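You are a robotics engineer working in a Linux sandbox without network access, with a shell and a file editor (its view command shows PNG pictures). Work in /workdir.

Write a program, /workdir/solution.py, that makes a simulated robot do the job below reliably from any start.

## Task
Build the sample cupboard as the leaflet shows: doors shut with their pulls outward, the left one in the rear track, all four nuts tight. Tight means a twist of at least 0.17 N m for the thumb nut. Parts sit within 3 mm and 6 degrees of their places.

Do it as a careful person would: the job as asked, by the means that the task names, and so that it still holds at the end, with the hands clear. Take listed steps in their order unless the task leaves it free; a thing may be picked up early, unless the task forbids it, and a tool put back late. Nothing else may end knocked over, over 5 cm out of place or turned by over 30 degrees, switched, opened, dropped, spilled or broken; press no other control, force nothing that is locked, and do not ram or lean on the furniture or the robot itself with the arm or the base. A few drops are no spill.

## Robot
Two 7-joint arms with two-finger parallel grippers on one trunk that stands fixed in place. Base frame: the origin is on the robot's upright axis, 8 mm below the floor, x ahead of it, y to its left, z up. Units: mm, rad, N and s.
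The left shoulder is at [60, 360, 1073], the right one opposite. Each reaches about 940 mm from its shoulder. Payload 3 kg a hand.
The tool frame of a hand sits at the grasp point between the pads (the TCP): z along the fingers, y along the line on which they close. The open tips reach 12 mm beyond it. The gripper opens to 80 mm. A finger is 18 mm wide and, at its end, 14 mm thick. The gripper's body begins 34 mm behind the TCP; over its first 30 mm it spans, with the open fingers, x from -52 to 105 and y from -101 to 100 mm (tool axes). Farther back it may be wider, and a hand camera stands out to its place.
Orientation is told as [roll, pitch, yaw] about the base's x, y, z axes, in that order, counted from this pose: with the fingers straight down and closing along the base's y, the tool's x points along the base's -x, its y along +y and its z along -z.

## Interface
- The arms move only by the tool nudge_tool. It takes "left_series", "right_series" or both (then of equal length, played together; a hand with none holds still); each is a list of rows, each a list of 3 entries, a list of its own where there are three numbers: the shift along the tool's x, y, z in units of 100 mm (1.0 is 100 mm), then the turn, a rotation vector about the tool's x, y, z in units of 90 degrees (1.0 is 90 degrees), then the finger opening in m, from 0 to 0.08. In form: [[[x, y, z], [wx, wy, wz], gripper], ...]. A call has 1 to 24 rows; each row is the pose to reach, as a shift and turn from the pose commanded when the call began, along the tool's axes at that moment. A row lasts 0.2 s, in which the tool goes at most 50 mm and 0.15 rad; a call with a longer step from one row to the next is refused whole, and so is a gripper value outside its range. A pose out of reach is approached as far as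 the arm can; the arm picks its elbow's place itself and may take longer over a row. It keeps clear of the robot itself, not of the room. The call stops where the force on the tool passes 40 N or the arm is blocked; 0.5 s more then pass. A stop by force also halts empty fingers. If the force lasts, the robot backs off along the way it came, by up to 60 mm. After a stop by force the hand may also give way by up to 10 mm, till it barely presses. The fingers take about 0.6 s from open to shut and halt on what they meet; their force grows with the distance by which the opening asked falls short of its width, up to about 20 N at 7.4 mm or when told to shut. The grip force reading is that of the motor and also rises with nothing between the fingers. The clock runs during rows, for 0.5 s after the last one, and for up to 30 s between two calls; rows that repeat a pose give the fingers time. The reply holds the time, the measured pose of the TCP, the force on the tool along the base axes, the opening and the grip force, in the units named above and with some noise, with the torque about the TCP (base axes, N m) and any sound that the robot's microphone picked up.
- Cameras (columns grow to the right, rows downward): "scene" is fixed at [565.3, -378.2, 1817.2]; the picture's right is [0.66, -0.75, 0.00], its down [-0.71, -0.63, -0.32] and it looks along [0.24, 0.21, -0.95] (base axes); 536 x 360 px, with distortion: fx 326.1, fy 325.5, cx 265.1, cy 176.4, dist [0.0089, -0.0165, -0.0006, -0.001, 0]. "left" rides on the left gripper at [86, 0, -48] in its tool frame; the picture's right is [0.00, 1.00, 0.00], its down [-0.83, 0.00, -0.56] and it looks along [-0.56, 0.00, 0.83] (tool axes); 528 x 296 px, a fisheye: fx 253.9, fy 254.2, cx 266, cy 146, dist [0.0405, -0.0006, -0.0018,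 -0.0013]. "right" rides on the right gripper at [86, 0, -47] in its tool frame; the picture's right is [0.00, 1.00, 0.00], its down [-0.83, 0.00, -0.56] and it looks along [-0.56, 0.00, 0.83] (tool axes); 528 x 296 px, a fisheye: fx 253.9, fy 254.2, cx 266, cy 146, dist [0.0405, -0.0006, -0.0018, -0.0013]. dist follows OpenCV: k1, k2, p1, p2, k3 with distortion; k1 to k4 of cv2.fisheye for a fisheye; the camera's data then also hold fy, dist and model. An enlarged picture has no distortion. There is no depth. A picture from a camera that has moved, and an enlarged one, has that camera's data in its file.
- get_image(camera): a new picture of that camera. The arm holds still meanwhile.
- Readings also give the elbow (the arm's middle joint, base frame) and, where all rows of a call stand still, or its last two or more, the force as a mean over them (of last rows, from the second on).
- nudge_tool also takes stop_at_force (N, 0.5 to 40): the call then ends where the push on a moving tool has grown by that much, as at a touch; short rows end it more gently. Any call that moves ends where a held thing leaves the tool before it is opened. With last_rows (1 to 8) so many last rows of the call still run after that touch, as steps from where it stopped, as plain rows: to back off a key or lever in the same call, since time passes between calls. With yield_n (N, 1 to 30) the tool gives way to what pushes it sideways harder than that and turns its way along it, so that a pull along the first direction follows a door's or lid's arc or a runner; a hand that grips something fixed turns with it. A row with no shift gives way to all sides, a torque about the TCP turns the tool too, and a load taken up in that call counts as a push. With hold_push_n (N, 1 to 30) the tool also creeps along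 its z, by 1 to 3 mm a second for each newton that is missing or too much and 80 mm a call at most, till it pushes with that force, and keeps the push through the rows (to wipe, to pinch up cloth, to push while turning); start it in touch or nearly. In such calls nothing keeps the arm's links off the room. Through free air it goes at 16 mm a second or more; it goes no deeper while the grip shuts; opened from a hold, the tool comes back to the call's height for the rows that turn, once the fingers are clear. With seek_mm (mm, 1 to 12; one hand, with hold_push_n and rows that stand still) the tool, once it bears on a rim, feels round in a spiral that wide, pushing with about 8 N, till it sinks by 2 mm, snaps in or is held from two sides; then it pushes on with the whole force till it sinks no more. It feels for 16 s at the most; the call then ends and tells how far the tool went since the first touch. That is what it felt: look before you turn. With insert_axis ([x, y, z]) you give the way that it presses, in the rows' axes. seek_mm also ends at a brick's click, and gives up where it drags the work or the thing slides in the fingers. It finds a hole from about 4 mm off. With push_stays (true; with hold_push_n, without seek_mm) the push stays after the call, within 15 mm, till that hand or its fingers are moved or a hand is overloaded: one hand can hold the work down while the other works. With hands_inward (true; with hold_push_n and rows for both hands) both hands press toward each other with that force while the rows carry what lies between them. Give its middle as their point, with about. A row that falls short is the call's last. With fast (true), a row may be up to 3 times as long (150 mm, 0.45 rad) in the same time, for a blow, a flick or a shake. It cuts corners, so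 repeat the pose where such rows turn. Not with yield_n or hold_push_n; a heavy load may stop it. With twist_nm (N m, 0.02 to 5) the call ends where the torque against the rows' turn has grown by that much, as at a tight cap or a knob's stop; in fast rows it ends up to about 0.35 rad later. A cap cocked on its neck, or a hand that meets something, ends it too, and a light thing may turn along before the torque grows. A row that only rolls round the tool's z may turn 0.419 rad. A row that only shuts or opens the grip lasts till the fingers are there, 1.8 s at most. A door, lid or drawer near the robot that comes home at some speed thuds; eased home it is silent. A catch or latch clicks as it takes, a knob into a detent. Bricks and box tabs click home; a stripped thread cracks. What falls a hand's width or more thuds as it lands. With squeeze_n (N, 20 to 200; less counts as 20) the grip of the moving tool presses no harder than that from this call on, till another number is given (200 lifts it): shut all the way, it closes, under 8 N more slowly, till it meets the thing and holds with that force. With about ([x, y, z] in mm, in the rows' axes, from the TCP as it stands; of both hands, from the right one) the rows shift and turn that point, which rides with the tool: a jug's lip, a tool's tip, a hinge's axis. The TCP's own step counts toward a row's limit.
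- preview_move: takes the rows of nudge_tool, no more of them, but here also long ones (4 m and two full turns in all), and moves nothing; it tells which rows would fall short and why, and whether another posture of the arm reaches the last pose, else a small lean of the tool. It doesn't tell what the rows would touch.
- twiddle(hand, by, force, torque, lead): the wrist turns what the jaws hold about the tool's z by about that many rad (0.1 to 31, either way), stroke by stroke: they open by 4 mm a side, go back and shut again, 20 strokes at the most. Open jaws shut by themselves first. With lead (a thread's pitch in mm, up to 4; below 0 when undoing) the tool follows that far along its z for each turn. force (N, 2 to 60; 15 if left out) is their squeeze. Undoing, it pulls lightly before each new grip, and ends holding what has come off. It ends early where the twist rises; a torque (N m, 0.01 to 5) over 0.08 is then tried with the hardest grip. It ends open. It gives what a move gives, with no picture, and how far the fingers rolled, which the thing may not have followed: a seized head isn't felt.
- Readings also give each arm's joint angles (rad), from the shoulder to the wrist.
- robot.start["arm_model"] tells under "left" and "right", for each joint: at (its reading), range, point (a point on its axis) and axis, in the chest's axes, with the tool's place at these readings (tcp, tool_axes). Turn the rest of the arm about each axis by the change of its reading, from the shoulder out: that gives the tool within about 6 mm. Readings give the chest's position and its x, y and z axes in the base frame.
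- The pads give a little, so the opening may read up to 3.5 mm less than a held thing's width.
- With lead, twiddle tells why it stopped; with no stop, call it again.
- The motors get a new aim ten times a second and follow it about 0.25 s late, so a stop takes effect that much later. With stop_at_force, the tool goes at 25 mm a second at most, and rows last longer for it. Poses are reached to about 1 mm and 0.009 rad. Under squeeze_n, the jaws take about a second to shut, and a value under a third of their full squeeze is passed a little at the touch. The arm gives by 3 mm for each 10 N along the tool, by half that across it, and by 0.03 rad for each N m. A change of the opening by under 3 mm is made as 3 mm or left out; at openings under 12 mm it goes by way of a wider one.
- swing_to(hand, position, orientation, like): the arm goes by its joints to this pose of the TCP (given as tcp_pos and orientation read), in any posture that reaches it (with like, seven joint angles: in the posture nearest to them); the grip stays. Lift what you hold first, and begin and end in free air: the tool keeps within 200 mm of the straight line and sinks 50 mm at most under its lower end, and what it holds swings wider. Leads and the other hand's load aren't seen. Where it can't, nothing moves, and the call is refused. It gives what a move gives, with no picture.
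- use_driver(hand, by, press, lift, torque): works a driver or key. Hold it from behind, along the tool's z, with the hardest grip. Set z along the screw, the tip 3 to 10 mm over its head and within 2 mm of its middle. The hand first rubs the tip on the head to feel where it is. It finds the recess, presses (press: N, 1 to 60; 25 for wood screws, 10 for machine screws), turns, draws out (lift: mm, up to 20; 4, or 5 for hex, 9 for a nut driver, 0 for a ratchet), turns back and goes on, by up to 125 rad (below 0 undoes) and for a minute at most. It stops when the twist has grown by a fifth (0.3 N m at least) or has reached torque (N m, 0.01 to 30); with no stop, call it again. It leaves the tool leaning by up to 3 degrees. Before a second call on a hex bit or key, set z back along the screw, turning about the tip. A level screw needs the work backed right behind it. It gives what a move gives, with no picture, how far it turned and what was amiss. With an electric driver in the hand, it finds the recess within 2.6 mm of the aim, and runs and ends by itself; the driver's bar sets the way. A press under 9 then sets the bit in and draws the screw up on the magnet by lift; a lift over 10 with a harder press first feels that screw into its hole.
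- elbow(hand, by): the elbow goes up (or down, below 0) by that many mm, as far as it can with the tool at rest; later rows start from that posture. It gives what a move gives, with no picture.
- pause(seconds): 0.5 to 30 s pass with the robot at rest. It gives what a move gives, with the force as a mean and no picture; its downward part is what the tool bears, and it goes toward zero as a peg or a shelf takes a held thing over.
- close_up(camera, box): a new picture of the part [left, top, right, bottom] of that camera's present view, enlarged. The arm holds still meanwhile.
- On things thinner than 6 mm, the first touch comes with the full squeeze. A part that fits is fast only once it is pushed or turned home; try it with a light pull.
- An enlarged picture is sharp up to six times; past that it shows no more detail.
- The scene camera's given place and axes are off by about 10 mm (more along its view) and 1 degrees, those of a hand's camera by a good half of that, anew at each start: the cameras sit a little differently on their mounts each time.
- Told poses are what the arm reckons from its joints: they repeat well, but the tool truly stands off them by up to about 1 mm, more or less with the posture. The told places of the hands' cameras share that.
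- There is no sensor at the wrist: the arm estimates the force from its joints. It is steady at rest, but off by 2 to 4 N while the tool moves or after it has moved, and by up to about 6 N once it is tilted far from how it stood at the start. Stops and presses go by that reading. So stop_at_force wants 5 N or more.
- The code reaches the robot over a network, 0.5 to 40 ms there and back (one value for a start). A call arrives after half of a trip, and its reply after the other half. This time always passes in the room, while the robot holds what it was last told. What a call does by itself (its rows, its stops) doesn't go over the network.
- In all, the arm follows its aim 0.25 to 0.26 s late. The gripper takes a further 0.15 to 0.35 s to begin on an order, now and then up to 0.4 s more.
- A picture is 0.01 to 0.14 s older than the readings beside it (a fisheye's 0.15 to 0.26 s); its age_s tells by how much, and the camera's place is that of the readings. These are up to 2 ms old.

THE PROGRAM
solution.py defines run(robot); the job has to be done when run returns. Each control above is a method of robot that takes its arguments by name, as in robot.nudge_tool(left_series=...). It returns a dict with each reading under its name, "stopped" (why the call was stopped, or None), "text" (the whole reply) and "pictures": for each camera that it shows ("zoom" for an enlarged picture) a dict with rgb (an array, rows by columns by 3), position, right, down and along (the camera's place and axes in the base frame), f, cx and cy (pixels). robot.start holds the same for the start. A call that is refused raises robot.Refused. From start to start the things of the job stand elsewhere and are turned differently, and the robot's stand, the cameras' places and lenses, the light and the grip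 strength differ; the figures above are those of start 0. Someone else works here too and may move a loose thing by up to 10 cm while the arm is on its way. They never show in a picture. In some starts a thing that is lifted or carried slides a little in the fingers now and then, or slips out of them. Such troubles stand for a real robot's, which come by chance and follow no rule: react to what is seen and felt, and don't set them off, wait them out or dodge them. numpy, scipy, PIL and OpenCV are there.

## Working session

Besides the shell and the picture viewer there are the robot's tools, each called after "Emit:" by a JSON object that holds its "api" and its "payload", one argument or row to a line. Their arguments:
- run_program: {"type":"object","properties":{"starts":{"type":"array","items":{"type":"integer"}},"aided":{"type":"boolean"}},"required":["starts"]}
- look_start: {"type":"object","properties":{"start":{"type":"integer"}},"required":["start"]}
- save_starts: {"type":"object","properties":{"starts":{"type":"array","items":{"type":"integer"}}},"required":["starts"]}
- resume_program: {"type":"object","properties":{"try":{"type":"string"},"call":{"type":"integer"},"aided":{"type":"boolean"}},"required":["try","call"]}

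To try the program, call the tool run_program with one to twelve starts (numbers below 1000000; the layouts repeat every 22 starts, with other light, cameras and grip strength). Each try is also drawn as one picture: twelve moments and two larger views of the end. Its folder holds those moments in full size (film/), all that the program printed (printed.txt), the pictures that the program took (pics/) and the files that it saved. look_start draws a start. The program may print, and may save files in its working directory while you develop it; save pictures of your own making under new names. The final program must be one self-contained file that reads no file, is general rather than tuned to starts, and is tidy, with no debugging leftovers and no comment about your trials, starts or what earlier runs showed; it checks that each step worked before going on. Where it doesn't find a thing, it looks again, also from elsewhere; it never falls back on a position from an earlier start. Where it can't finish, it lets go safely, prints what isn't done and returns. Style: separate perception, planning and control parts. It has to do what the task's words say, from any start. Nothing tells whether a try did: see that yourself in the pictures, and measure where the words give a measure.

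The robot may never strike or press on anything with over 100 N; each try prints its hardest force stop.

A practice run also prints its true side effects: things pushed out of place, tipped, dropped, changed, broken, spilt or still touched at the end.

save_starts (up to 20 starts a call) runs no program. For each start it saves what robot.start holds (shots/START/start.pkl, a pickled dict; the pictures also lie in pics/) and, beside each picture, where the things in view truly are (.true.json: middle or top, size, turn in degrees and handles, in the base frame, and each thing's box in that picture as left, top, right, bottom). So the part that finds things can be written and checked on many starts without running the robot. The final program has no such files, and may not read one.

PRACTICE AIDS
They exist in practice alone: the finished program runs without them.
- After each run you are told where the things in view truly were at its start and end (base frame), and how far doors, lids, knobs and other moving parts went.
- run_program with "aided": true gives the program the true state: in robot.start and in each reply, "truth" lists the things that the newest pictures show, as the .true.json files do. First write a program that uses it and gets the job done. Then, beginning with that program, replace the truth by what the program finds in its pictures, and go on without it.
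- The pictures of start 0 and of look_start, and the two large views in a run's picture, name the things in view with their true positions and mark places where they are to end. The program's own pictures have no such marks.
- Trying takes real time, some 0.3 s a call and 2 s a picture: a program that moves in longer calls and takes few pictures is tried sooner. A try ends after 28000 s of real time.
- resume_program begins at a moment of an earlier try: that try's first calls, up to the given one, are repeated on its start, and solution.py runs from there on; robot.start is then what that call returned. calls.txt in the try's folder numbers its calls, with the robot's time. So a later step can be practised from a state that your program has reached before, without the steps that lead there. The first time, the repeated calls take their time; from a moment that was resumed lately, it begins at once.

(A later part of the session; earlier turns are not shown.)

```bash
cd /workdir && cat src/20_vision.py
```

```text
# ======================================================================
# Perception: fitting the shapes' edges to pictures
# ======================================================================

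DIRECTIONS = 8      # edges are sorted into so many directions
NARROWING = ((6, (2.5, 2.5, 1.8, 1.3, 1.0)), (4, (1.2, 0.9, 0.7, 0.6, 0.6)))    # pixels: reach, widths


def camera_pose(picture):
    axes = np.array([picture["right"], picture["down"], picture["along"]]).T
    return pose(picture["position"], Rotation.from_matrix(axes).as_rotvec())


def unhidden(points, seen, eye, bodies, margin=0.8):
    """Narrows seen down to the points that none of the bodies hides from eye."""
    for body in bodies:
        into, left = inverse(body.pose), np.flatnonzero(seen)
        seen[left] = ~body.shape.hides(apply(into, points[left]), apply(into, eye), margin)
    return seen


@dataclass(eq=False)
class Offset:
    """How a camera truly stands against the pose that is told for it."""
    pose: np.ndarray


class View:
    """A pinhole picture, with the pose of its camera and the arms that may show in it."""

    def __init__(self, picture, offset, arms=()):
        self.offset = offset
        self.arms = list(arms)
        self.told = camera_pose(picture)
        self.focal = picture["f"]
        self.centre = np.array([picture["cx"], picture["cy"]]) - 0.3
        self.image = cv2.GaussianBlur(np.asarray(picture["rgb"], np.float32), (0, 0), 0.6)
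        self.size = np.array(self.image.shape[1::-1])
        self.noise = max(0.35, float(np.median(np.linalg.norm(
            self.image[::3, 2:] - self.image[::3, :-2], axis=2))) / 2)

    @property
    def pose(self):
        return self.told @ self.offset.pose

    def project(self, points):
        """Pixels and depths of points in the base frame."""
        local = apply(inverse(self.pose), points)
        depth = local[..., 2]
        return local[..., :2] / np.maximum(depth, 1.0)[..., None] * self.focal + self.centre, depth

    def holds(self, pixels, depth):
        return (depth > 10) & ((pixels > 3) & (pixels < self.size - 4)).all(-1)

    def sees(self, points, bodies=()):
        """Which points are in the picture with no arm and none of the bodies before them."""
        return unhidden(points, self.holds(*self.project(points)), self.pose[:3, 3], [*self.arms, *bodies])

    def sample(self, pixels):
        """The colours at an array of pixels."""
        grid = np.asarray(pixels, np.float32).reshape(len(pixels), -1, 2)
        if not grid.size:
            return np.zeros(np.shape(pixels)[:-1] + (3,))
        colours = cv2.remap(self.image, grid, None, cv2.INTER_CUBIC, borderMode=cv2.BORDER_REPLICATE)
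        return colours.reshape(np.shape(pixels)[:-1] + (3,))

    def colours(self, points, bodies=()):
        """The colours of those points that are in sight."""
        return self.sample(self.project(points[self.sees(points, bodies)])[0])

    def on_plane(self, pixels, height):
        """Where the pixels' rays meet a level plane."""
        camera = self.pose
        rays = np.c_[(pixels - self.centre) / self.focal, np.ones(len(pixels))] @ camera[:3, :3].T
        return camera[:2, 3] + rays[:, :2] * (camera[2, 3] - height) / np.maximum(-rays[:, 2:], 0.01)

    @cached_property
    def edges(self):
        """The picture's edge pixels and the angles of their normals."""
        dx, dy = cv2.Sobel(self.image, cv2.CV_32F, 1, 0), cv2.Sobel(self.image, cv2.CV_32F, 0, 1)
        xx, yy, xy = (dx * dx).sum(2), (dy * dy).sum(2), (dx * dy).sum(2)
        angle = 0.5 * np.arctan2(cv2.blur(2 * xy, (3, 3)), cv2.blur(xx - yy, (3, 3)))
        size, limit = np.sqrt(xx + yy), 8 * (1.5 + 2.5 * self.noise)
        rows, columns = np.nonzero(cv2.Canny(np.int16(size * np.cos(angle)), np.int16(size * np.sin(angle)),
                                             limit, 1.8 * limit, L2gradient=True))
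        return np.c_[columns, rows], angle[rows, columns]

    @cached_property
    def edge_distances(self):
        return distance_maps(*self.edges, self.size)


def distance_maps(cells, angles, size):
    """For each direction, every cell's distance to the next edge whose normal points that way."""
    maps = np.ones((DIRECTIONS, size[1], size[0]), np.uint8)
    for k, layer in enumerate(maps):
        columns, rows = cells[np.abs(wrap(angles - k * np.pi / DIRECTIONS, np.pi)) < 0.36].T
        layer[rows, columns] = 0
    return np.array([cv2.distanceTransform(layer, cv2.DIST_L2, 3).clip(0, 60) for layer in maps], np.float16)


def direction_of(normals):
    return np.round(np.arctan2(normals[:, 1], normals[:, 0]) * DIRECTIONS / np.pi).astype(int) % DIRECTIONS


class Outline:
    """The edge points of a body that a view should show."""

    def __init__(self, body, view, others=(), spacing=4.0):
        self.view = view
        eye = apply(inverse(body.pose), view.pose[:3, 3])
        local, tangents, numbers = body.shape.edges_from(eye)
        points = apply(body.pose, local)
        pixels, depth = view.project(points)
        run = view.project(apply(body.pose, local + tangents))[0] - pixels
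        stride = np.linalg.norm(run, axis=1)
        keep = np.diff(np.floor(np.cumsum(stride.clip(0, spacing)) / spacing), prepend=-1) > 0
        keep &= view.holds(pixels, depth) & (stride * depth > 0.15 * view.focal)
        keep = np.flatnonzero(keep)
        keep = keep[~body.shape.hides(local[keep], eye, -0.1)]
        keep = keep[view.sees(points[keep], others)]
        keep = keep[~self._crowded(pixels[keep], unit(run[keep]), numbers[keep], spacing)]
        self.points, self.pixels, self.numbers = points[keep], pixels[keep], numbers[keep]
        self.tangents = unit(run[keep])
        self.normals = self.tangents[:, ::-1] * (1, -1)
        self.scale = view.focal / depth[keep]
        self.roughness = body.shape.roughness * self.scale
        self.count = np.bincount(self.numbers)[self.numbers]

    def __len__(self):
        return len(self.points)

    @staticmethod
    def _crowded(pixels, tangents, numbers, spacing):
        """Points whose edge runs too close beside another one to be told from it."""
        crowded = np.zeros(len(pixels), bool)
        if len(pixels):
            a, b = cKDTree(pixels).query_pairs(spacing, output_type="ndarray").T
            gap = np.abs(((pixels[a] - pixels[b]) * tangents[a, ::-1] * (1, -1)).sum(1))
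            clash = (numbers[a] != numbers[b]) & (np.abs((tangents[a] * tangents[b]).sum(1)) > 0.95)
            clash &= (gap > 0.7) & (gap < 2.0)
            crowded[np.where(numbers[a] > numbers[b], a, b)[clash]] = True
        return crowded

    def motion(self, frame):
        """Pixel shift of each point for a small step of the body along and about frame's axes."""
        camera = self.view.pose
        slope = (self.pixels - self.view.centre) / self.view.focal
        per_mm = (camera[:3, :2].T - slope[:, :, None] * camera[:3, 2]) * self.scale[:, None, None]
        per_mm = per_mm @ frame[:3, :3]
        return np.concatenate([per_mm, np.cross(apply(inverse(frame), self.points)[:, None], per_mm)], axis=2)

    def find_edges(self, reach):
        """Looks across each point for the nearest contrasts: sets offsets and strengths."""
        across = np.arange(-reach - 1, reach + 1.1, 0.5)
        line = self.pixels[:, None] + across[:, None] * self.normals[:, None]
        profile = sum(self.view.sample(line + k * self.tangents[:, None]) for k in (-1.3, 0, 1.3)) / 3
        slope = np.linalg.norm(profile[:, 2:] - profile[:, :-2], axis=2)
        before, here, after = slope[:, :-2], slope[:, 1:-1], slope[:, 2:]
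        peaks = np.where((here > before) & (here >= after), here, 0)
        place = across[2:-2] + 0.25 * (after - before) / np.maximum(2 * here - before - after, 1e-6)
        best = np.argsort(-peaks, axis=1)[:, :4]
        peaks = np.take_along_axis(peaks, best, 1)
        self.offsets = np.where(peaks > 0, np.take_along_axis(place, best, 1), 0)
        self.strengths = peaks ** 2 / (peaks ** 2 + (1.2 + 2.5 * self.view.noise) ** 2)
        self.strengths *= np.sqrt(np.minimum(1, 3 * peaks / (peaks[:, :1] + 1e-6)))
        self.variance = 0.3 ** 2 + self.count * (0.15 ** 2 + (0.8 * self.roughness) ** 2) / 2

    def matches(self, shift, width):
        """With the points moved by shift pixels: the offsets to aim at and how sure each is."""
        width = np.hypot(width, self.roughness)[:, None]
        fits = self.strengths * np.exp(-0.5 * ((self.offsets - shift[:, None]) / width) ** 2)
        sharp = fits ** 3
        return (sharp * self.offsets).sum(1) / (sharp.sum(1) + 1e-30), fits.max(1)


@dataclass
class Fit:
    """A measured pose, and the share of the expected edges that was found there."""
    pose: np.ndarray
    score: float = 0.0


def solve_matches(outlines, slopes, sigma, done, widths):
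    """The step of the unknowns that lays the outlines on their edges.

    slopes tell how the unknowns move each point across its edge; sigma is their
    spread before the measurement, and done the step that was taken already.
    """
    step = np.zeros(len(sigma))
    for width in widths:
        matrix, pull = np.diag(sigma ** -2.0), -done / sigma ** 2
        for outline, slope in zip(outlines, slopes):
            aim, sure = outline.matches(slope @ step, width)
            weighted = slope.T * (sure / (sure + 0.15) / outline.variance)
            matrix, pull = matrix + weighted @ slope, pull + weighted @ aim
        step = np.linalg.solve(matrix, pull)
    return step


def measured_outlines(body, views, others, reach):
    outlines = [Outline(body, view, others) for view in views]
    outlines = [outline for outline in outlines if len(outline)]
    for outline in outlines:
        outline.find_edges(reach)
    return outlines


def across(outline, frame):
    return np.einsum("nk,nkj->nj", outline.normals, outline.motion(frame))


def share_found(outlines, shifts):
    """The share of the outlines that lies on edges; a few short ones don't count in full."""
    found = sum((o.matches(shift, 0.9)[1] * o.count ** -0.5).sum() for o, shift in zip(outlines, shifts))
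    return float(found / max(10.0, sum((o.count ** -0.5).sum() for o in outlines)))


def refine(body, views, sigma, pivot, others, done):
    """Lays a body that the step done brings within a few pixels of its place exactly on the edges."""
    fixed = inverse(pivot) @ body.pose
    for reach, widths in NARROWING:
        frame = stepped(pivot, done)
        outlines = measured_outlines(Body(body.shape, frame @ fixed), views, others, reach)
        slopes = [across(outline, frame) for outline in outlines]
        step = solve_matches(outlines, slopes, sigma, done, widths)
        done = step_between(pivot, stepped(frame, step))
    return Fit(stepped(pivot, done) @ fixed, share_found(outlines, [slope @ step for slope in slopes]))


def likely_steps(body, views, sigma, pivot, others, count):
    """Steps within about 2.5 sigma that bring the body's outline near edges of its direction."""
    random = np.random.default_rng(0)
    outlines = [outline for outline in (Outline(body, view, others, 6.0) for view in views) if len(outline)]
    if not outlines:
        return []
    tables = []
    for outline in outlines:
        chance = outline.count ** -0.5
        chosen = random.choice(len(outline), min(len(outline), 240 // len(outlines)), False, chance / chance.sum())
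        tables.append((outline.view, outline.pixels[chosen], outline.motion(pivot)[chosen],
                       direction_of(outline.normals[chosen])))
    motion = np.concatenate([table[2] for table in tables]).reshape(-1, 6)
    metric = 2 * motion.T @ motion / len(motion)

    def rate(steps, width):
        total = 0
        for view, pixels, slope, directions in tables:
            moved = pixels[:, :, None] + slope @ steps.T + 0.5
            x, y = (moved[:, k].clip(0, view.size[k] - 1).astype(int) for k in (0, 1))
            total += (1 / (1 + (np.float32(view.edge_distances[directions[:, None], y, x]) / width) ** 2)).sum(0)
        return 2 * total / len(motion) - 0.004 * ((steps / sigma) ** 2).sum(1)

    def distinct(steps, rates, apart, number):
        kept = []
        while len(kept) < number and rates.max() > -np.inf:
            kept.append(steps[rates.argmax()])
            change = steps - kept[-1]
            rates = np.where(((change @ metric) * change).sum(1) < apart ** 2, -np.inf, rates)
        return np.array(kept)

    width = max(2.0, np.sqrt(np.diag(metric) @ sigma ** 2) / 5)
    steps = np.vstack([np.zeros(6), random.normal(size=(3000, 6)) * sigma * random.uniform(0.2, 1.4, (3000, 1))])
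    for number in (24, 16, 10, 6):
        steps = distinct(steps, rate(steps, width), 1.5 * width, number)
        root = np.linalg.cholesky(np.linalg.inv(np.diag(sigma ** -2.0) * 4 + metric * 2 / width ** 2))
        steps = np.vstack([steps, np.repeat(steps, 70, 0) + random.normal(size=(70 * len(steps), 6)) @ root.T])
        width = max(1.3, width / 1.8)
    return distinct(steps, rate(steps, width), 4.0, count)


def locate(body, views, sigma, others=(), pivot=None):
    """Measures the pose of a body that is known to about sigma, along and about pivot's axes."""
    pivot = body.pose if pivot is None else pivot
    sigma, others = np.array(sigma, float), without(others, body)
    fits = [refine(body, views, sigma, pivot, others, step)
            for step in likely_steps(body, views, sigma, pivot, others, 3)]
    return max(fits, key=lambda fit: fit.score, default=Fit(body.pose))


def adjust(sightings, freedom, others=()):
    """Moves bodies and camera offsets together till all outlines lie on their edges.

    sightings are (body, views); freedom gives the sigma of each body or offset that may move.
    """
    sigma = np.concatenate(list(freedom.values()), dtype=float)
    done = np.zeros(len(sigma))
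    for reach, widths in NARROWING:
        outlines, slopes = [], []
        for body, views in sightings:
            for outline in measured_outlines(body, views, without(others, body), reach):
                effects = {body: across(outline, body.pose), outline.view.offset: -across(outline, outline.view.pose)}
                outlines.append(outline)
                slopes.append(np.hstack([effects.get(thing, 0 * effects[body]) for thing in freedom]))
        step = solve_matches(outlines, slopes, sigma, done, widths)
        done = done + step
        for thing, part in zip(freedom, step.reshape(-1, 6)):
            thing.pose = stepped(thing.pose, part)
    return share_found(outlines, [slope @ step for slope in slopes])


def reconcile(sightings, freedom, others=()):
    """As adjust, for cameras that may be many pixels off: each view is first searched alone."""
    sigma = np.concatenate(list(freedom.values()), dtype=float)
    equations = []
    for body, views in sightings:
        for view in views:
            fit = locate(body, [view], (7, 7, 7, 0.012, 0.012, 0.02), others)
            outline = Outline(body, view, without(others, body))
            if fit.score > 0.4 and len(outline):
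                effects = {body: outline.motion(body.pose), view.offset: -outline.motion(view.pose)}
                slope = np.dstack([effects.get(thing, 0 * effects[body]) for thing in freedom])
                aim = view.project(apply(fit.pose @ inverse(body.pose), outline.points))[0] - outline.pixels
                equations.append((slope.reshape(-1, len(sigma)), aim.ravel()))
    step = np.zeros(len(sigma))
    for _ in range(8):
        matrix, pull = np.diag(sigma ** -2.0), np.zeros(len(sigma))
        for slope, aim in equations:
            weight = 6 / (len(aim) + ((slope @ step - aim) ** 2).sum())
            matrix, pull = matrix + weight * slope.T @ slope, pull + weight * slope.T @ aim
        step = np.linalg.solve(matrix, pull)
    for thing, part in zip(freedom, step.reshape(-1, 6)):
        thing.pose = stepped(thing.pose, part)
    return adjust(sightings, freedom, others)
```

```bash
cd /workdir && cat src/30_search.py
```

```text
# ======================================================================
# Perception: finding things on the table
# ======================================================================

CELL = 3.0
CHART_CORNER = np.array([240.0, -900.0])
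CHART_SIZE = np.array([330, 600])
ON_TABLE = (4, 4, 0.2, 0.001, 0.001, 0.03)      # sigma of a thing that a chart has shown
SEEN = 0.5                                      # the least score of a thing that is there


class Chart:
    """The edges of several views, laid on level planes above the table."""

    def __init__(self, views, table):
        self.views, self.table = views, table
        self.layer = cache(self._layer)

    def edges(self, height):
        """The edge points and their normals, were they all at this height."""
        points, normals = [], []
        for view in self.views:
            pixels, angles = view.edges
            here = view.on_plane(pixels, self.table + height)
            ahead = view.on_plane(pixels + np.c_[-np.sin(angles), np.cos(angles)], self.table + height)
            inside = ((here > CHART_CORNER) & (here < CHART_CORNER + CELL * (CHART_SIZE - 1))).all(1)
            points.append(here[inside])
            normals.append(unit((ahead - here)[inside, ::-1] * (1, -1)))
        return np.concatenate(points), np.concatenate(normals)

    def _layer(self, height):
        """For each direction and cell, how much nearer an edge is than usual thereabouts."""
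        points, normals = self.edges(height)
        cells = np.round((points - CHART_CORNER) / CELL).astype(int)
        distances = np.float32(distance_maps(cells, np.arctan2(normals[:, 1], normals[:, 0]), CHART_SIZE))
        return np.int16([near - 0.7 * cv2.blur(near, (15, 15)) for near in 100 / (1 + (distances / 1.3) ** 2)])

    def search(self, group, count, period=2 * np.pi):
        """The likeliest places of a group of bodies, by the level edges that show from above."""
        points, normals = level_edges(group)
        pad = int(np.linalg.norm(points[:, :2], axis=1).max() / CELL) + 2
        layers = {z: np.pad(self.layer(z), ((0, 0), (pad, pad), (pad, pad))) for z in set(points[:, 2])}
        width, length = CHART_SIZE
        best, yaws = np.zeros((length, width), np.int16), np.zeros((length, width))
        for yaw in np.linspace(0, period, int(period * pad / 2.5) + 1, endpoint=False):
            shifts = np.round(apply(at(yaw=yaw), points)[:, :2] / CELL).astype(int) + pad
            total = np.zeros_like(best)
            for (x, y), k, z in zip(shifts, direction_of(apply(at(yaw=yaw), normals)), points[:, 2]):
                total += layers[z][k, y:y + length, x:x + width]
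            yaws[total > best] = yaw
            best = np.maximum(best, total)
        places = []
        for _ in range(count):
            y, x = np.unravel_index(best.argmax(), best.shape)
            places.append(at(*(CHART_CORNER + CELL * np.array([x, y])), self.table, yaws[y, x]))
            cv2.circle(best, (int(x), int(y)), 5, 0, -1)
        return places

    def lines(self, angle, inside):
        """Offsets along a direction, and how long a stretch of edge crosses it at each."""
        points, normals = inside
        ahead, aside = np.array([np.cos(angle), np.sin(angle)]), np.array([-np.sin(angle), np.cos(angle)])
        points = points[np.abs(normals @ aside) < 0.15]
        offsets = np.arange(-1300.0, 1300.0, CELL)
        filled = np.histogram2d(points @ ahead, points @ aside, (offsets, offsets[::3]))[0] > 0
        return offsets[1:-1], 3 * CELL * (filled[1:] | filled[:-1]).sum(1)

    def table_corner(self, corners):
        """The table's front left corner, x pointing to its back; corners are those of things on it."""
        points, normals = self.edges(0)

        def fronts(angle):
            offsets, lengths = self.lines(angle, (points, normals))
            room = apply(at(yaw=-angle), corners)[:, 0].min() - offsets
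            return offsets, lengths * ((room > 0) & (room < 200))

        angle = max(np.arange(-0.5, 0.5, 0.004), key=lambda angle: fronts(angle)[1].max())
        offsets, lengths = fronts(angle)
        nearest, leftmost = apply(at(yaw=-angle), corners)[:, 0].min(), apply(at(yaw=-angle), corners)[:, 1].max()
        front = max(offsets[lengths > max(400, 0.7 * lengths.max())], default=nearest)
        behind = points @ (np.cos(angle), np.sin(angle)) > front
        offsets, lengths = self.lines(angle + np.pi / 2, (points[behind], normals[behind]))
        lengths = lengths * ((offsets > leftmost + 50) & (offsets < leftmost + 300))
        left = min(offsets[lengths > max(180, 0.7 * lengths.max())], default=leftmost + 100)
        return at(yaw=angle) @ at(front, left, self.table)


def level_edges(group):
    """About a hundred points on the group's level edges that show from above, with their normals."""
    points = np.concatenate([apply(body.pose, body.shape.edges[0]) for body in group])
    tangents = np.concatenate([body.shape.edges[1] @ body.pose[:3, :3].T for body in group])
    keep = (np.abs(tangents[:, 2]) < 0.05) & (points[:, 2] > 0.5)
    for body in group:
        into = inverse(body.pose)
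        keep &= ~body.shape.hides(apply(into, points + UP), apply(into, 1e6 * UP), 0.1)
    points, tangents = points[keep], tangents[keep]
    points[:, 2] = 2 * np.round(points[:, 2] / 2)
    chosen = np.random.default_rng(0).permutation(len(points))[:140]
    return points[chosen], np.cross(tangents[chosen], UP)


def best_views(body, views, count=2):
    """The views that show most of a body."""
    probes = apply(body.pose, (body.shape.corners + body.shape.middle) / 2)
    worth = {view: view.sees(probes).mean() ** 2 * view.focal / np.linalg.norm(view.pose[:3, 3] - body.middle)
             for view in views}
    return [view for view in sorted(views, key=worth.get, reverse=True)[:count] if worth[view] > 0]


def confirm(shape, frames, views, sigma=ON_TABLE, others=()):
    """Measures a shape near each of some poses; the best fit comes first."""
    bodies = [Body(shape, frame) for frame in frames]
    fits = [locate(body, best_views(body, views), sigma, others) for body in bodies]
    return sorted(fits, key=lambda fit: -fit.score)


def facing_evidence(body, views, others=()):
    """Above zero where the body's front is as supposed, below zero where it is turned round."""
    evidence = 0.0
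    for sign, frame in ((1, body.pose), (-1, body.pose @ HALF_TURN)):
        for view in views:
            outline = Outline(Body(TELLTALES[body.shape], frame), view, without(others, body))
            if len(outline):
                outline.find_edges(4)
                into = inverse(frame)
                open_ = ~body.shape.hides(apply(into, outline.points), apply(into, view.pose[:3, 3]), -0.1)
                found = outline.matches(np.zeros(len(outline)), 0.9)[1]
                evidence += sign * ((found - 0.35) * outline.count ** -0.5)[open_].sum()
    return evidence


def find_base(views, table):
    """The base, in views of a camera that isn't calibrated yet, over a table of about that height."""
    places = [place for level in (table - 20, table, table + 20)
              for place in Chart(views, level).search([Body(BASE, at())], 2)]
    fit = confirm(BASE, places + [place @ HALF_TURN for place in places], views, (6, 6, 8, 0.012, 0.012, 0.03))[0]
    return Body(BASE, upright(fit.pose)) if fit.score > SEEN else None


def find_group(chart, group, others=()):
    """The bodies of a group that comes together, or None where one of them isn't seen."""
    best, found = SEEN - 0.1, None
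    for place in chart.search(group, 3):
        bodies = [Body(body.shape, place @ body.pose) for body in group]
        fits = [confirm(body.shape, [body.pose], chart.views, ON_TABLE, without([*bodies, *others], body))[0]
                for body in bodies]
        shift = at(*np.median([(fit.pose - body.pose)[:3, 3] for fit, body in zip(fits, bodies)], axis=0))
        for fit, body in zip(fits, bodies):
            body.pose = fit.pose if distance(fit.pose, shift @ body.pose)[0] < 8 else shift @ body.pose
        scores = [fit.score for fit in fits]
        if (np.mean(scores) + min(scores)) / 2 > best:
            best, found = (np.mean(scores) + min(scores)) / 2, bodies
    return found


def find_leaflet(views, shelf, corner, others):
    """The leaflet, which leans behind the shelf."""
    behind = placed(corner @ at(yaw=-np.pi / 2), shelf.pose[:3, 3]) @ at(y=100)
    fits = [locate(Body(LEAFLET, foot @ LEANING_LEAFLET.pose), views, (45, 30, 1, 0.003, 0.001, 0.07), others, foot)
            for foot in (behind @ at(x=x) for x in (-120, 0, 120))]
    fit = max(fits, key=lambda fit: fit.score)
    return Body(LEAFLET, fit.pose) if fit.score > SEEN else None


def find_nuts(chart, count, others):
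    """Up to so many nuts on the table, apart from the other bodies."""
    nuts = []
    for fit in confirm(NUT, chart.search([Body(NUT, at())], 16, 0), chart.views, (3, 3, 0.1, 1e-3, 1e-3, 1e-3), others):
        nut = Body(NUT, fit.pose)
        if len(nuts) < count and fit.score > SEEN and clearance([nut], [*nuts, *others]) > -2:
            nuts.append(nut)
    return nuts


def take_stock(scene, tiles, far_views):
    """Adds to the scene what it lacks and the views show; tells whether the kit is complete then."""
    chart = Chart(tiles, scene.table)
    for group in KIT:
        if not any(thing.shape is group[0].shape for thing in scene.things):
            for body in find_group(chart, group, scene.things) or ():
                (scene.fixtures if body.shape in (RACK, STAND) else scene.loose).append(body)
    corner = chart.table_corner(np.concatenate([thing.corners for thing in scene.things]))
    if scene.spare(SHELF) and not any(thing.shape is LEAFLET for thing in scene.fixtures):
        scene.fixtures += filter(None, [find_leaflet(far_views, scene.spare(SHELF)[0], corner, scene.things)])
    scene.loose += find_nuts(chart, len(NUT_SEATS) - len(scene.spare(NUT)), scene.things)
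    corner = chart.table_corner(np.concatenate([thing.corners for thing in scene.things]))
    scene.room = [Body(TABLE, corner), Body(WALL, corner)]
    return len(scene.loose) == sum(map(len, STEPS))


def find_again(scene, body, views):
    """Looks in the views for a body that has been moved, with its group; tells whether it was found."""
    chart, group = Chart(views, scene.table), scene.group_of(body)
    others = without(scene.things, *group)
    if body.shape is NUT:
        found = find_nuts(chart, 1, others)
    else:
        foot = inverse(at(*group[0].pose[:2, 3], scene.table, yaw_of(group[0].pose)))
        found = find_group(chart, [Body(member.shape, foot @ member.pose) for member in group], others)
    for member, there in zip(group, found or ()):
        dbg("  found", member.shape.name, ps(member.pose), ps(there.pose))  #DBG
        member.pose = there.pose
    return bool(found)


def measure_held(scene, part, tool, posts, views, offsets):
    """Measures a held part, the cupboard and some of its posts in the same views."""
    base = scene.base
    fit = locate(base, views, (1.5, 1.5, 0.7, 0.001, 0.001, 0.008), scene.things)
    dbg("  base", round(fit.score, 2), step_between(base.pose, fit.pose) * K6)  #DBG
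    if fit.score < SEEN - 0.1:
        raise Trouble("the cupboard isn't where it was")
    scene.note(base, upright(fit.pose))
    fit = locate(part, views, (2, 1.2, 2.5, 0.015, 0.04, 0.015), scene.things, tool)
    if fit.score < SEEN - 0.1:
        raise Trouble(f"the {part.shape.name} isn't seen in the hand")
    part.pose, before = fit.pose, base.pose
    freedom = {base: (1, 1, 1, 0.001, 0.001, 0.005), part: (1.5, 1.5, 1.5, 0.01, 0.01, 0.02),
               **{post: (0.5, 0.5, 0.3, 0.003, 0.003, 0.05) for post in posts},
               **{offset: (0.4, 0.4, 0.4, 0.0015, 0.0015, 0.0015) for offset in offsets}}
    score = adjust([(body, views) for body in (base, part, *posts)], freedom, scene.things)
    for body in without(scene.fitted.values(), *posts):
        body.pose = base.pose @ inverse(before) @ body.pose
    dbg("  adjusted", round(fit.score, 2), round(score, 2), step_between(before, base.pose) * K6)  #DBG
    return score
```

```bash
cd /workdir && cat src/40_plan.py
```

```text
# ======================================================================
# Planning: reach and free ways
# ======================================================================

FULL_STRETCH = 715.0    # shoulder to wrist, a little short of the straight arm
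TRAVEL_GAP = 10.0       # kept to the things on the way
ARM_GAP = 25.0          # kept between the arms
DETOURS = ((450, 200, -20), (400, 50, 40), (480, 320, -60), (330, 150, 80))     # ahead of, inside and above the shoulder


def along(point, z, y):
    """A pose at a point, with these axes."""
    frame = pose(point)
    frame[:3, :3] = np.array([np.cross(y, z), y, z]).T
    return frame


def hand_bodies(tool, gap):
    return [Body(shape, tool) for shape in (fingers(round(gap)), PALM, CAMERA)]


class Posture:
    """How an arm stands, elbow up, to hold its tool at a pose."""

    def __init__(self, arm, tool):
        self.arm, self.tool = arm, tool
        upper, lower = np.hypot(UPPER_ARM_LENGTH, ELBOW_OFFSET), np.hypot(FOREARM_LENGTH, ELBOW_OFFSET)
        axis = tool[:3, 2]
        flange = tool[:3, 3] - WRIST_TO_TCP * axis
        self.forearm = unit(flange - arm.shoulder)
        for _ in range(3):
            self.outward = unit(self.forearm - (self.forearm @ axis) * axis)
            self.wrist = flange - WRIST_OFFSET * self.outward
            self.stretch = np.linalg.norm(self.wrist - arm.shoulder)
            ahead = (self.wrist - arm.shoulder) / self.stretch
            above = unit(UP - ahead[2] * ahead)
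            to_elbow = min(upper, (upper ** 2 - lower ** 2 + self.stretch ** 2) / (2 * self.stretch))
            rise = np.sqrt(max(0.0, upper ** 2 - to_elbow ** 2))
            dip = np.arctan2(rise, self.stretch - to_elbow) + np.arctan(ELBOW_OFFSET / FOREARM_LENGTH)
            self.forearm = np.cos(dip) * ahead - np.sin(dip) * above
        climb = np.arctan2(rise, to_elbow) + np.arctan(ELBOW_OFFSET / UPPER_ARM_LENGTH)
        self.upper_arm = np.cos(climb) * ahead + np.sin(climb) * above
        self.elbow = arm.shoulder + to_elbow * ahead + rise * above
        self.bend = np.arctan2(self.forearm @ self.outward, self.forearm @ axis)
        self.roll = wrap(np.arctan2(self.outward @ tool[:3, 1], -self.outward @ tool[:3, 0]) - np.mean(arm.roll_range))
        self.spare_roll = np.ptp(arm.roll_range) / 2 - abs(self.roll)
        # Below zero, the posture comes too near the end of a joint.
        self.spare = min((self.stretch - 250) / 100, (FULL_STRETCH - self.stretch) / 30,
                         self.bend - 0.25, self.spare_roll - 0.2)
        self.effort = (max(0.0, self.stretch - 670) / 40) ** 2 + max(0.0, 0.7 - self.spare_roll) + max(0.0, 0.6 - self.bend)

    def bodies(self, gap):
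        """The hand first, the upper arm last."""
        forearm = along(self.wrist, self.forearm, self.arm.sign * np.cross(self.tool[:3, 2], self.outward))
        upper_arm = along(self.arm.shoulder, self.upper_arm, unit(np.cross(self.upper_arm, UP)))
        return hand_bodies(self.tool, gap) + [Body(WRIST, forearm @ pose(turn=(np.pi / 2, 0, 0))),
                                              Body(FOREARM, forearm), Body(UPPER_ARM, upper_arm)]


class Space:
    """Where an arm can go with its fingers so far open and a load, given in the tool's frame."""

    def __init__(self, arm, obstacles, gap, load=None, other_arm=(), arm_gap=ARM_GAP):
        self.arm, self.gap, self.load, self.arm_gap = arm, gap, load, arm_gap
        self.obstacles = Solids(obstacles)
        self.other_arm = Solids(other_arm) if other_arm else None
        self.spare = 0.0

    def _bodies(self, posture):
        return ([Body(self.load.shape, posture.tool @ self.load.pose)] if self.load else []) + posture.bodies(self.gap)

    def admitting(self, tool):
        """Widens the limits, if need be, so that the arm may leave this pose."""
        posture = Posture(self.arm, tool)
        self.spare = min(0.0, posture.spare - 0.05)
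        if self.other_arm:
            self.arm_gap = min(self.arm_gap, Solids(self._bodies(posture)).clearance(self.other_arm, 99) - 8)
        return self

    def strain(self, tool, margin=TRAVEL_GAP):
        """The posture's effort; infinite where it is out of reach or comes nearer to a thing than margin."""
        posture = Posture(self.arm, tool)
        if posture.spare < self.spare:
            return np.inf
        bodies = self._bodies(posture)
        if Solids(bodies[:-1]).clearance(self.obstacles, margin) < margin:
            return np.inf
        if self.other_arm and Solids(bodies).clearance(self.other_arm, self.arm_gap) < self.arm_gap:
            return np.inf
        return posture.effort

    def clear_above(self, tool, least=0.0):
        """The lowest pose, straight above tool by least or more, from which the arm can travel."""
        for height in least + np.arange(0.0, 200.0, 12.0):
            if self.strain(raised(tool, height), TRAVEL_GAP + 1) < np.inf:
                return raised(tool, height)
        return None

    def _leg(self, start, end):
        """Close poses on the straight way, turning the way round that the wrist allows; None if blocked."""
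        if max(distance(start, end)) < 1e-6:
            return []
        if self.strain(end) == np.inf:
            return None
        leg = between(start, end, 22, 0.07)
        rolls = [Posture(self.arm, frame).roll for frame in [start, *leg[::6], end]]
        extra = 2 * np.pi * np.round((np.unwrap(rolls)[-1] - rolls[-1]) / (2 * np.pi))
        if extra:
            leg = [spun(stepped(start, step_between(start, end) * share), extra * share)
                   for share in np.linspace(0, 1, 81)[1:]]
        free = all(self.strain(frame) < np.inf for first in (3, 1, 2, 0) for frame in leg[first::4])
        return leg if free else None

    def _stops(self, start, end):
        """Stops for ways up, across and down, the shortest ways first."""
        def over(frame, height, pull):
            inward = unit((self.arm.shoulder - frame[:3, 3])[:2]) * pull
            near = Posture(self.arm, frame).stretch < 600
            return at(*(0 * inward if near else inward), height - frame[2, 3]) @ frame

        low, high = sorted((start[2, 3], end[2, 3]))
        arcs = [(high + rise, pull) for rise, pull in sorted(itertools.product((0, 45, 90, 140, 200), (0, 30, 70)), key=sum)]
        for height, pull in arcs:
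            up, down = over(start, height, pull), over(end, height, pull)
            for turning_place in ([], [placed(up, down[:3, 3])], [placed(down, up[:3, 3])]):
                yield [up, *turning_place, down]
        for rise, pull in itertools.product((0, 70, 140, 210), (0, 50)):
            up, down = (over(frame, max(frame[2, 3], low + rise), pull) for frame in (start, end))
            for spot in DETOURS:
                hub = self.arm.before_shoulder(*spot)[:3, 3]
                yield [up, placed(up, hub), placed(down, hub), down]

    def route(self, start, end):
        """A free way as a list of close poses; None if there is none."""
        known = {}
        for stops in self._stops(start, end) if self.strain(end) < np.inf else ():
            frames = []
            for here, there in zip([start, *stops], [*stops, end]):
                key = here.tobytes() + there.tobytes()
                if key not in known:
                    known[key] = self._leg(here, there)
                if known[key] is None:
                    break
                frames += known[key]
            else:
                return frames
        return None


# ======================================================================
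# Planning: grasps
# ======================================================================

TILTS = (0.0, 0.15, -0.15, 0.3, -0.3, 0.45, -0.45, 0.6, -0.6)
LEANS = tuple(sorted(np.linspace(-0.44, 0.44, 23), key=abs))
LOOKOUT = 55.0          # how far over a grasp the hand takes its last look


@dataclass
class Handling:
    """How a kind of part is taken.

    spots are where the pads' middle may go, best first, and yaws how the hand may be
    turned there. tilts are about the line on which the fingers close and stay in the
    grasp. leans are across it: they only add reach, and the part takes them on as it
    comes free after lift mm.
    """
    thickness: float
    opening: float
    spots: list
    lift: float
    yaws: tuple = (0.0, np.pi)
    tilts: tuple = TILTS
    leans: tuple = (0.0,)


def panel_handling(shape, offsets):
    return Handling(8, 34, [(x, 0, shape.height - 8) for x in offsets], 34, leans=LEANS)


def even_turns(count):
    return tuple(2 * np.pi * k / count for k in range(count))


HANDLING = {
    BASE: Handling(14, 36, [(0, 0, FLOOR + 10)], 0, (np.pi / 2, -np.pi / 2), (0.0,)),
    POST: Handling(26, 46, [(0, 0, POST_HEIGHT - 7.5)], 60, even_turns(4)),
    BACK: panel_handling(BACK, (0, 30, -30)),
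    SIDE: panel_handling(SIDE, (0, 15, -15)),
    DIVIDER: panel_handling(DIVIDER, (10, -10, 20, -20, 28, -28)),
    DOOR: panel_handling(DOOR, (0, 20, -20)),
    SHELF: Handling(5, 24, [(x, 36.5 * s, 22) for x in (0, 20, -20, 45, -45, 70, -70) for s in SIGNS], 40,
                    tilts=TILTS[:3], leans=LEANS),
    TOP: Handling(14, 44, [(0, 0, 39.3)], 30),
    NUT: Handling(24, 42, [(0, 0, 11.5), (0, 0, 13.5)], 30, even_turns(16)),
}


@dataclass
class Transfer:
    """How an arm takes a part to a goal; grasp and pick are the tool's poses on it, as held and as taken."""
    arm: object
    grasp: np.ndarray
    cost: float
    part: Body = None
    pick: np.ndarray = None
    goal: np.ndarray = None


@cache
def grasps_of(shape, square):
    """(grasp, cost) for each way to hold a shape with the palm clear of it; square ones have no tilt."""
    handling, found = HANDLING[shape], []
    for (rank, spot), yaw, tilt in itertools.product(enumerate(handling.spots), handling.yaws, handling.tilts):
        grasp = at(*spot, yaw=yaw) @ pose(turn=(0, tilt, 0)) @ FINGERS_DOWN @ at(z=-PAD_MIDDLE)
        if not (square and tilt) and clearance(hand_bodies(grasp, 0)[1:], [Body(shape, at())]) > 4:
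            found.append((grasp, 0.1 * rank + 0.5 * abs(tilt) + 3 * tilt ** 2))
    return found


def cheapest_first(transfers):
    return sorted(transfers, key=lambda transfer: transfer.cost)


class Site:
    """How the arms can take up and set down a kind of part among some obstacles."""

    def __init__(self, arms, shape, obstacles):
        self.shape, self.handling, self.obstacles = shape, HANDLING[shape], obstacles
        self.spaces = {arm: Space(arm, obstacles, self.handling.opening) for arm in arms}
        self.known = {}

    def all_transfers(self, square=False):
        return cheapest_first(Transfer(arm, *grasp) for grasp in grasps_of(self.shape, square) for arm in self.spaces)

    def effort(self, arm, tool, height, margin):
        """What it takes to come down on a pose from that height; infinite where it can't be done."""
        key = (arm, np.int32(np.round(100 * tool)).tobytes(), height)
            strain = 0.0
            for level in (0, height, 15, 35):
                strain = strain if strain == np.inf else max(strain, self.spaces[arm].strain(raised(tool, level), margin))
            if strain < np.inf:
                posture, crossing = Posture(arm, tool), max(0.0, -arm.sign * tool[1, 3]) / 250
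                room = Solids(posture.bodies(0)[1:5]).clearance(self.spaces[arm].obstacles, TRAVEL_GAP)
                strain += 0.02 * abs(posture.roll) + crossing ** 2 + 0.04 * (TRAVEL_GAP - room)
            self.known[key] = strain

    def taking(self, transfers, part):
        """Those of the transfers that can begin at this part, each with the least lean that reaches it."""
        for transfer in transfers:
            pads = transfer.grasp @ at(z=PAD_MIDDLE)
            picks = (pads @ pose(turn=(lean, 0, 0)) @ at(z=-PAD_MIDDLE) for lean in self.handling.leans)
            pick = next((pick for pick in picks if Posture(transfer.arm, part.pose @ pick).spare > 0.1), None)
            effort = np.inf if pick is None else self.effort(transfer.arm, part.pose @ pick, LOOKOUT, 2.0)
            if effort < np.inf:
                yield replace(transfer, part=part, pick=pick,
                              cost=transfer.cost + effort + 5 * distance(pick, transfer.grasp)[1])

    def putting(self, transfers, place, hover):
        """Those of the transfers that can end at this place, however the part's symmetry lets it be turned."""
        goals = [place @ at(yaw=yaw) for yaw in even_turns(self.shape.symmetry or 8)]
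        for transfer in transfers:
            for goal in goals:
                put = goal @ transfer.grasp
                effort = self.effort(transfer.arm, put, hover, 1.0)
                if effort < np.inf and Posture(transfer.arm, raised(put, hover)).spare > 0.1:
                    yield replace(transfer, goal=goal, cost=transfer.cost + effort)

    def first_with_route(self, transfers, hover):
        """The cheapest of the transfers for which the laden arm has a free way, or None."""
        for transfer in cheapest_first(transfers)[:12]:
            laden = Space(transfer.arm, without(self.obstacles, transfer.part), self.handling.thickness,
                          Body(self.shape, inverse(transfer.grasp)))
            ends = [laden.clear_above(transfer.part.pose @ transfer.pick, self.handling.lift),
                    laden.clear_above(transfer.goal @ transfer.grasp, hover)]
            if all(end is not None for end in ends) and laden.route(*ends) is not None:
                return transfer
        return None


def seatings(site, seat, base):
    """The transfers that can end in a seat on a base at that pose, with no part chosen yet."""
    place = raised(base @ seat.pose, seat.drop)
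    found = cheapest_first(site.putting(site.all_transfers(seat.shape is NUT), place, seat.hover - seat.drop))
    return list({(transfer.arm, id(transfer.grasp)): transfer for transfer in found[::-1]}.values())[::-1]


def plan_fittings(arms, seats, parts, base, obstacles):
    """For each seat on a base at that pose, the easiest transfer of one of the parts, or None."""
    site = Site(arms, seats[0].shape, obstacles)
    sources = {part: Site(arms, part.shape, without(obstacles, part)) for part in parts}
    plans = {}
    for seat in seats:
        ends = seatings(site, seat, base)
        plans[seat] = site.first_with_route([transfer for part in parts for transfer in sources[part].taking(ends, part)],
                                            seat.hover - seat.drop)
    return plans


def plan_dragging(arms, scene, workplace):
    """The easiest way to draw the bare base to the workplace, or None."""
    site = Site(arms, BASE, without(scene.obstacles, scene.base))
    return next(iter(cheapest_first(site.putting(site.taking(site.all_transfers(), scene.base), workplace, 0))), None)


# ======================================================================
# Planning: where to look from
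# ======================================================================

STANDS = ((150, 190), (210, 190), (270, 210), (330, 240), (410, 270))    # a camera's distance and height


@dataclass(eq=False)
class Station:
    """A tool pose for looking at something from a bearing."""
    tool: np.ndarray
    bearing: float
    worth: float

    def worth_beside(self, others):
        """What it adds to the best match among other stations."""
        return self.worth * max(other.worth * (0.02 + abs(np.sin(self.bearing - other.bearing))) for other in others)


def plan_stations(space, probes, blockers):
    """For each bearing, the best tool pose from which the camera sees some of each set of points."""
    camera, points = space.arm.camera, np.concatenate(probes)
    splits = np.cumsum([len(probe) for probe in probes])[:-1]
    middle = np.mean([(probe.min(0) + probe.max(0)) / 2 for probe in probes], axis=0)
    stations = []
    for bearing in even_turns(24):
        options = []
        for (reach, height), swivel, pitch in itertools.product(STANDS, (0, 0.45, -0.45), (0.3, 0)):
            tool = (at(*middle, yaw=bearing) @ at(-reach, 0, height, swivel) @ pose(turn=(0, -pitch, 0))
                    @ FINGERS_DOWN @ at(*-camera.mount[:3, 3]))
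            if len(options) < 5 and space.strain(tool, 2 * TRAVEL_GAP) < 1:
                shares = [seen.mean() for seen in np.split(camera.would_see(tool, points, blockers), splits)]
                options.append(Station(tool, bearing, np.prod(shares) ** (1 / len(shares)) / np.hypot(reach, height)))
        stations += sorted((option for option in options if option.worth > 0), key=lambda option: option.worth)[-1:]
    return stations


def probes_on(*bodies):
    """Some points on the bodies' edges."""
    points = np.concatenate([apply(body.pose, body.shape.edges_from(np.array([1e3, 0, 1e3]))[0]) for body in bodies])
    return points[np.random.default_rng(0).permutation(len(points))[:80]]


# ======================================================================
# Planning: room to work in
# ======================================================================

EASY_REACH = 740.0
EDGE_GAP = 8.0          # kept to the table's front edge
NUT_ROOM = 35.0         # what a tilted hand needs between a nut and the cupboard
RACK_PLAY = 40.0        # how far the rack may be drawn nearer to reach its last panel


def obstacles_at(seat, base, scene):
    """What will stand on the table, with the base at that pose, when it is the seat's turn."""
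    done = [other for step in itertools.takewhile(lambda step: seat not in step, STEPS) for other in step]
    return ([Body(BASE, base), *scene.fixtures, *scene.room] + [Body(other.shape, base @ other.pose) for other in done]
            + [part for part in scene.loose if all(part.shape is not other.shape for other in done)])


def overreach(arms, points):
    reach = np.array([np.linalg.norm((points - arm.shoulder)[:, :2], axis=1) for arm in arms])
    return ((reach - EASY_REACH).clip(0) / 60) ** 2


def swept(body, frame):
    return [Body(body.shape, between_frame) for between_frame in between(body.pose, frame, 25, 0.1)]


def is_in_the_way(nut, base, workplace):
    return clearance([nut], [Body(BASE, workplace)]) < NUT_ROOM or clearance([nut], swept(base, workplace)) < 6


def plan_workplace(arms, scene, movable):
    """Where to draw the bare base so that both arms reach it and the shelf; the movable nuts may make way."""
    base = scene.base
    others = without(scene.obstacles, base, *movable, *scene.room[:1])
    gaps = [min(NUT_ROOM, clearance([base], [other]) - 0.5) for other in others]

    shelf, = scene.spare(SHELF)
    room = 120 + 50 * np.sqrt(overreach(arms, shelf.middle[None] - (50, 0, 0)).min())

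    def cost(frame):
        there = [Body(BASE, frame)]
        length, angle = distance(base.pose, frame)
        return (overreach(arms, apply(frame, np.c_[ROD_PLACES, np.zeros(4)])).sum()
                + ((room - clearance(there, [shelf], room)) / 25) ** 2
                + 0.3 * sum(clearance(there, [nut]) < NUT_ROOM for nut in movable) + 0.002 * length + angle)

    frames = []
    for aside, yaw in itertools.product(range(-100, 101, 20), (0, -0.07, 0.07, -0.15, 0.15)):
        frame = spun(at(*aside * scene.corner[:3, 1]) @ base.pose, yaw)
        spare = scene.edge_gap(Body(BASE, frame)) - EDGE_GAP
        frames += [at(*-ahead * scene.corner[:3, 0]) @ frame for ahead in np.linspace(min(0, spare), spare, 8)]
    for frame in sorted(frames, key=cost):
        if (all(clearance([Body(BASE, frame)], [other]) >= gap for other, gap in zip(others, gaps))
                and clearance(swept(base, frame), others) >= min(6.0, *gaps)):
            return frame
    return base.pose


def free_spots(scene, part, workplace):
    """Poses on the table where a part is clear of all things, and of the base on its way to the workplace."""
    racks = [Body(RACK, rack.pose @ at(y=-RACK_PLAY / 2)) for rack in scene.fixtures if rack.shape is RACK]
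    taken = Solids(without(scene.obstacles, part, scene.room[0]) + swept(scene.base, workplace) + racks)
    cupboard, room = Solids([Body(BASE, workplace)]), 55
    aside = apply(inverse(scene.corner), np.concatenate([thing.corners for thing in scene.things]))[:, 1]
    for ahead, y, yaw in itertools.product(range(24, 420, 12), np.arange(aside.min() - 30, aside.max() + 30, 20),
                                           [0] if part.shape is NUT else (0, 0.25, -0.25, np.pi / 2)):
        there = Body(part.shape, at(*apply(scene.corner, (ahead, y, 0)), yaw=yaw_of(workplace) + yaw))
        if (scene.edge_gap(there) > -EDGE_GAP and Solids([there]).clearance(cupboard, room) >= room
                and Solids([there]).clearance(taken, 12) >= 12):
            yield there.pose


def plan_parking(arms, part, seats, workplace, scene):
    """A transfer to a free spot from where the part can go to one of the seats in its turn, or None."""
    now = Site(arms, part.shape, without(scene.obstacles, part))
    later = Site(arms, part.shape, without(obstacles_at(seats[0], workplace, scene), part))
    starts = cheapest_first(now.taking(now.all_transfers(), part))
    ends = cheapest_first(end for seat in seats for end in seatings(later, seat, workplace))
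    spots = [spot for spot in free_spots(scene, part, workplace) if overreach(arms, spot[None, :3, 3]).min() < 4
             ] if starts and ends else []
    spots.sort(key=lambda spot: distance(part.pose, spot)[0] / 200 + overreach(arms, spot[None, :3, 3]).clip(0, 0.5).sum())
    for dearest, spot in itertools.product((1.0, np.inf), spots):
        if any(end.cost < dearest for end in later.taking(ends, Body(part.shape, spot))):
            transfers = itertools.islice(now.putting(starts, spot, LOOKOUT), 60)
            transfer = now.first_with_route([t for t in transfers if t.cost < starts[0].cost + dearest], LOOKOUT)
            if transfer:
                return transfer
    return None
```

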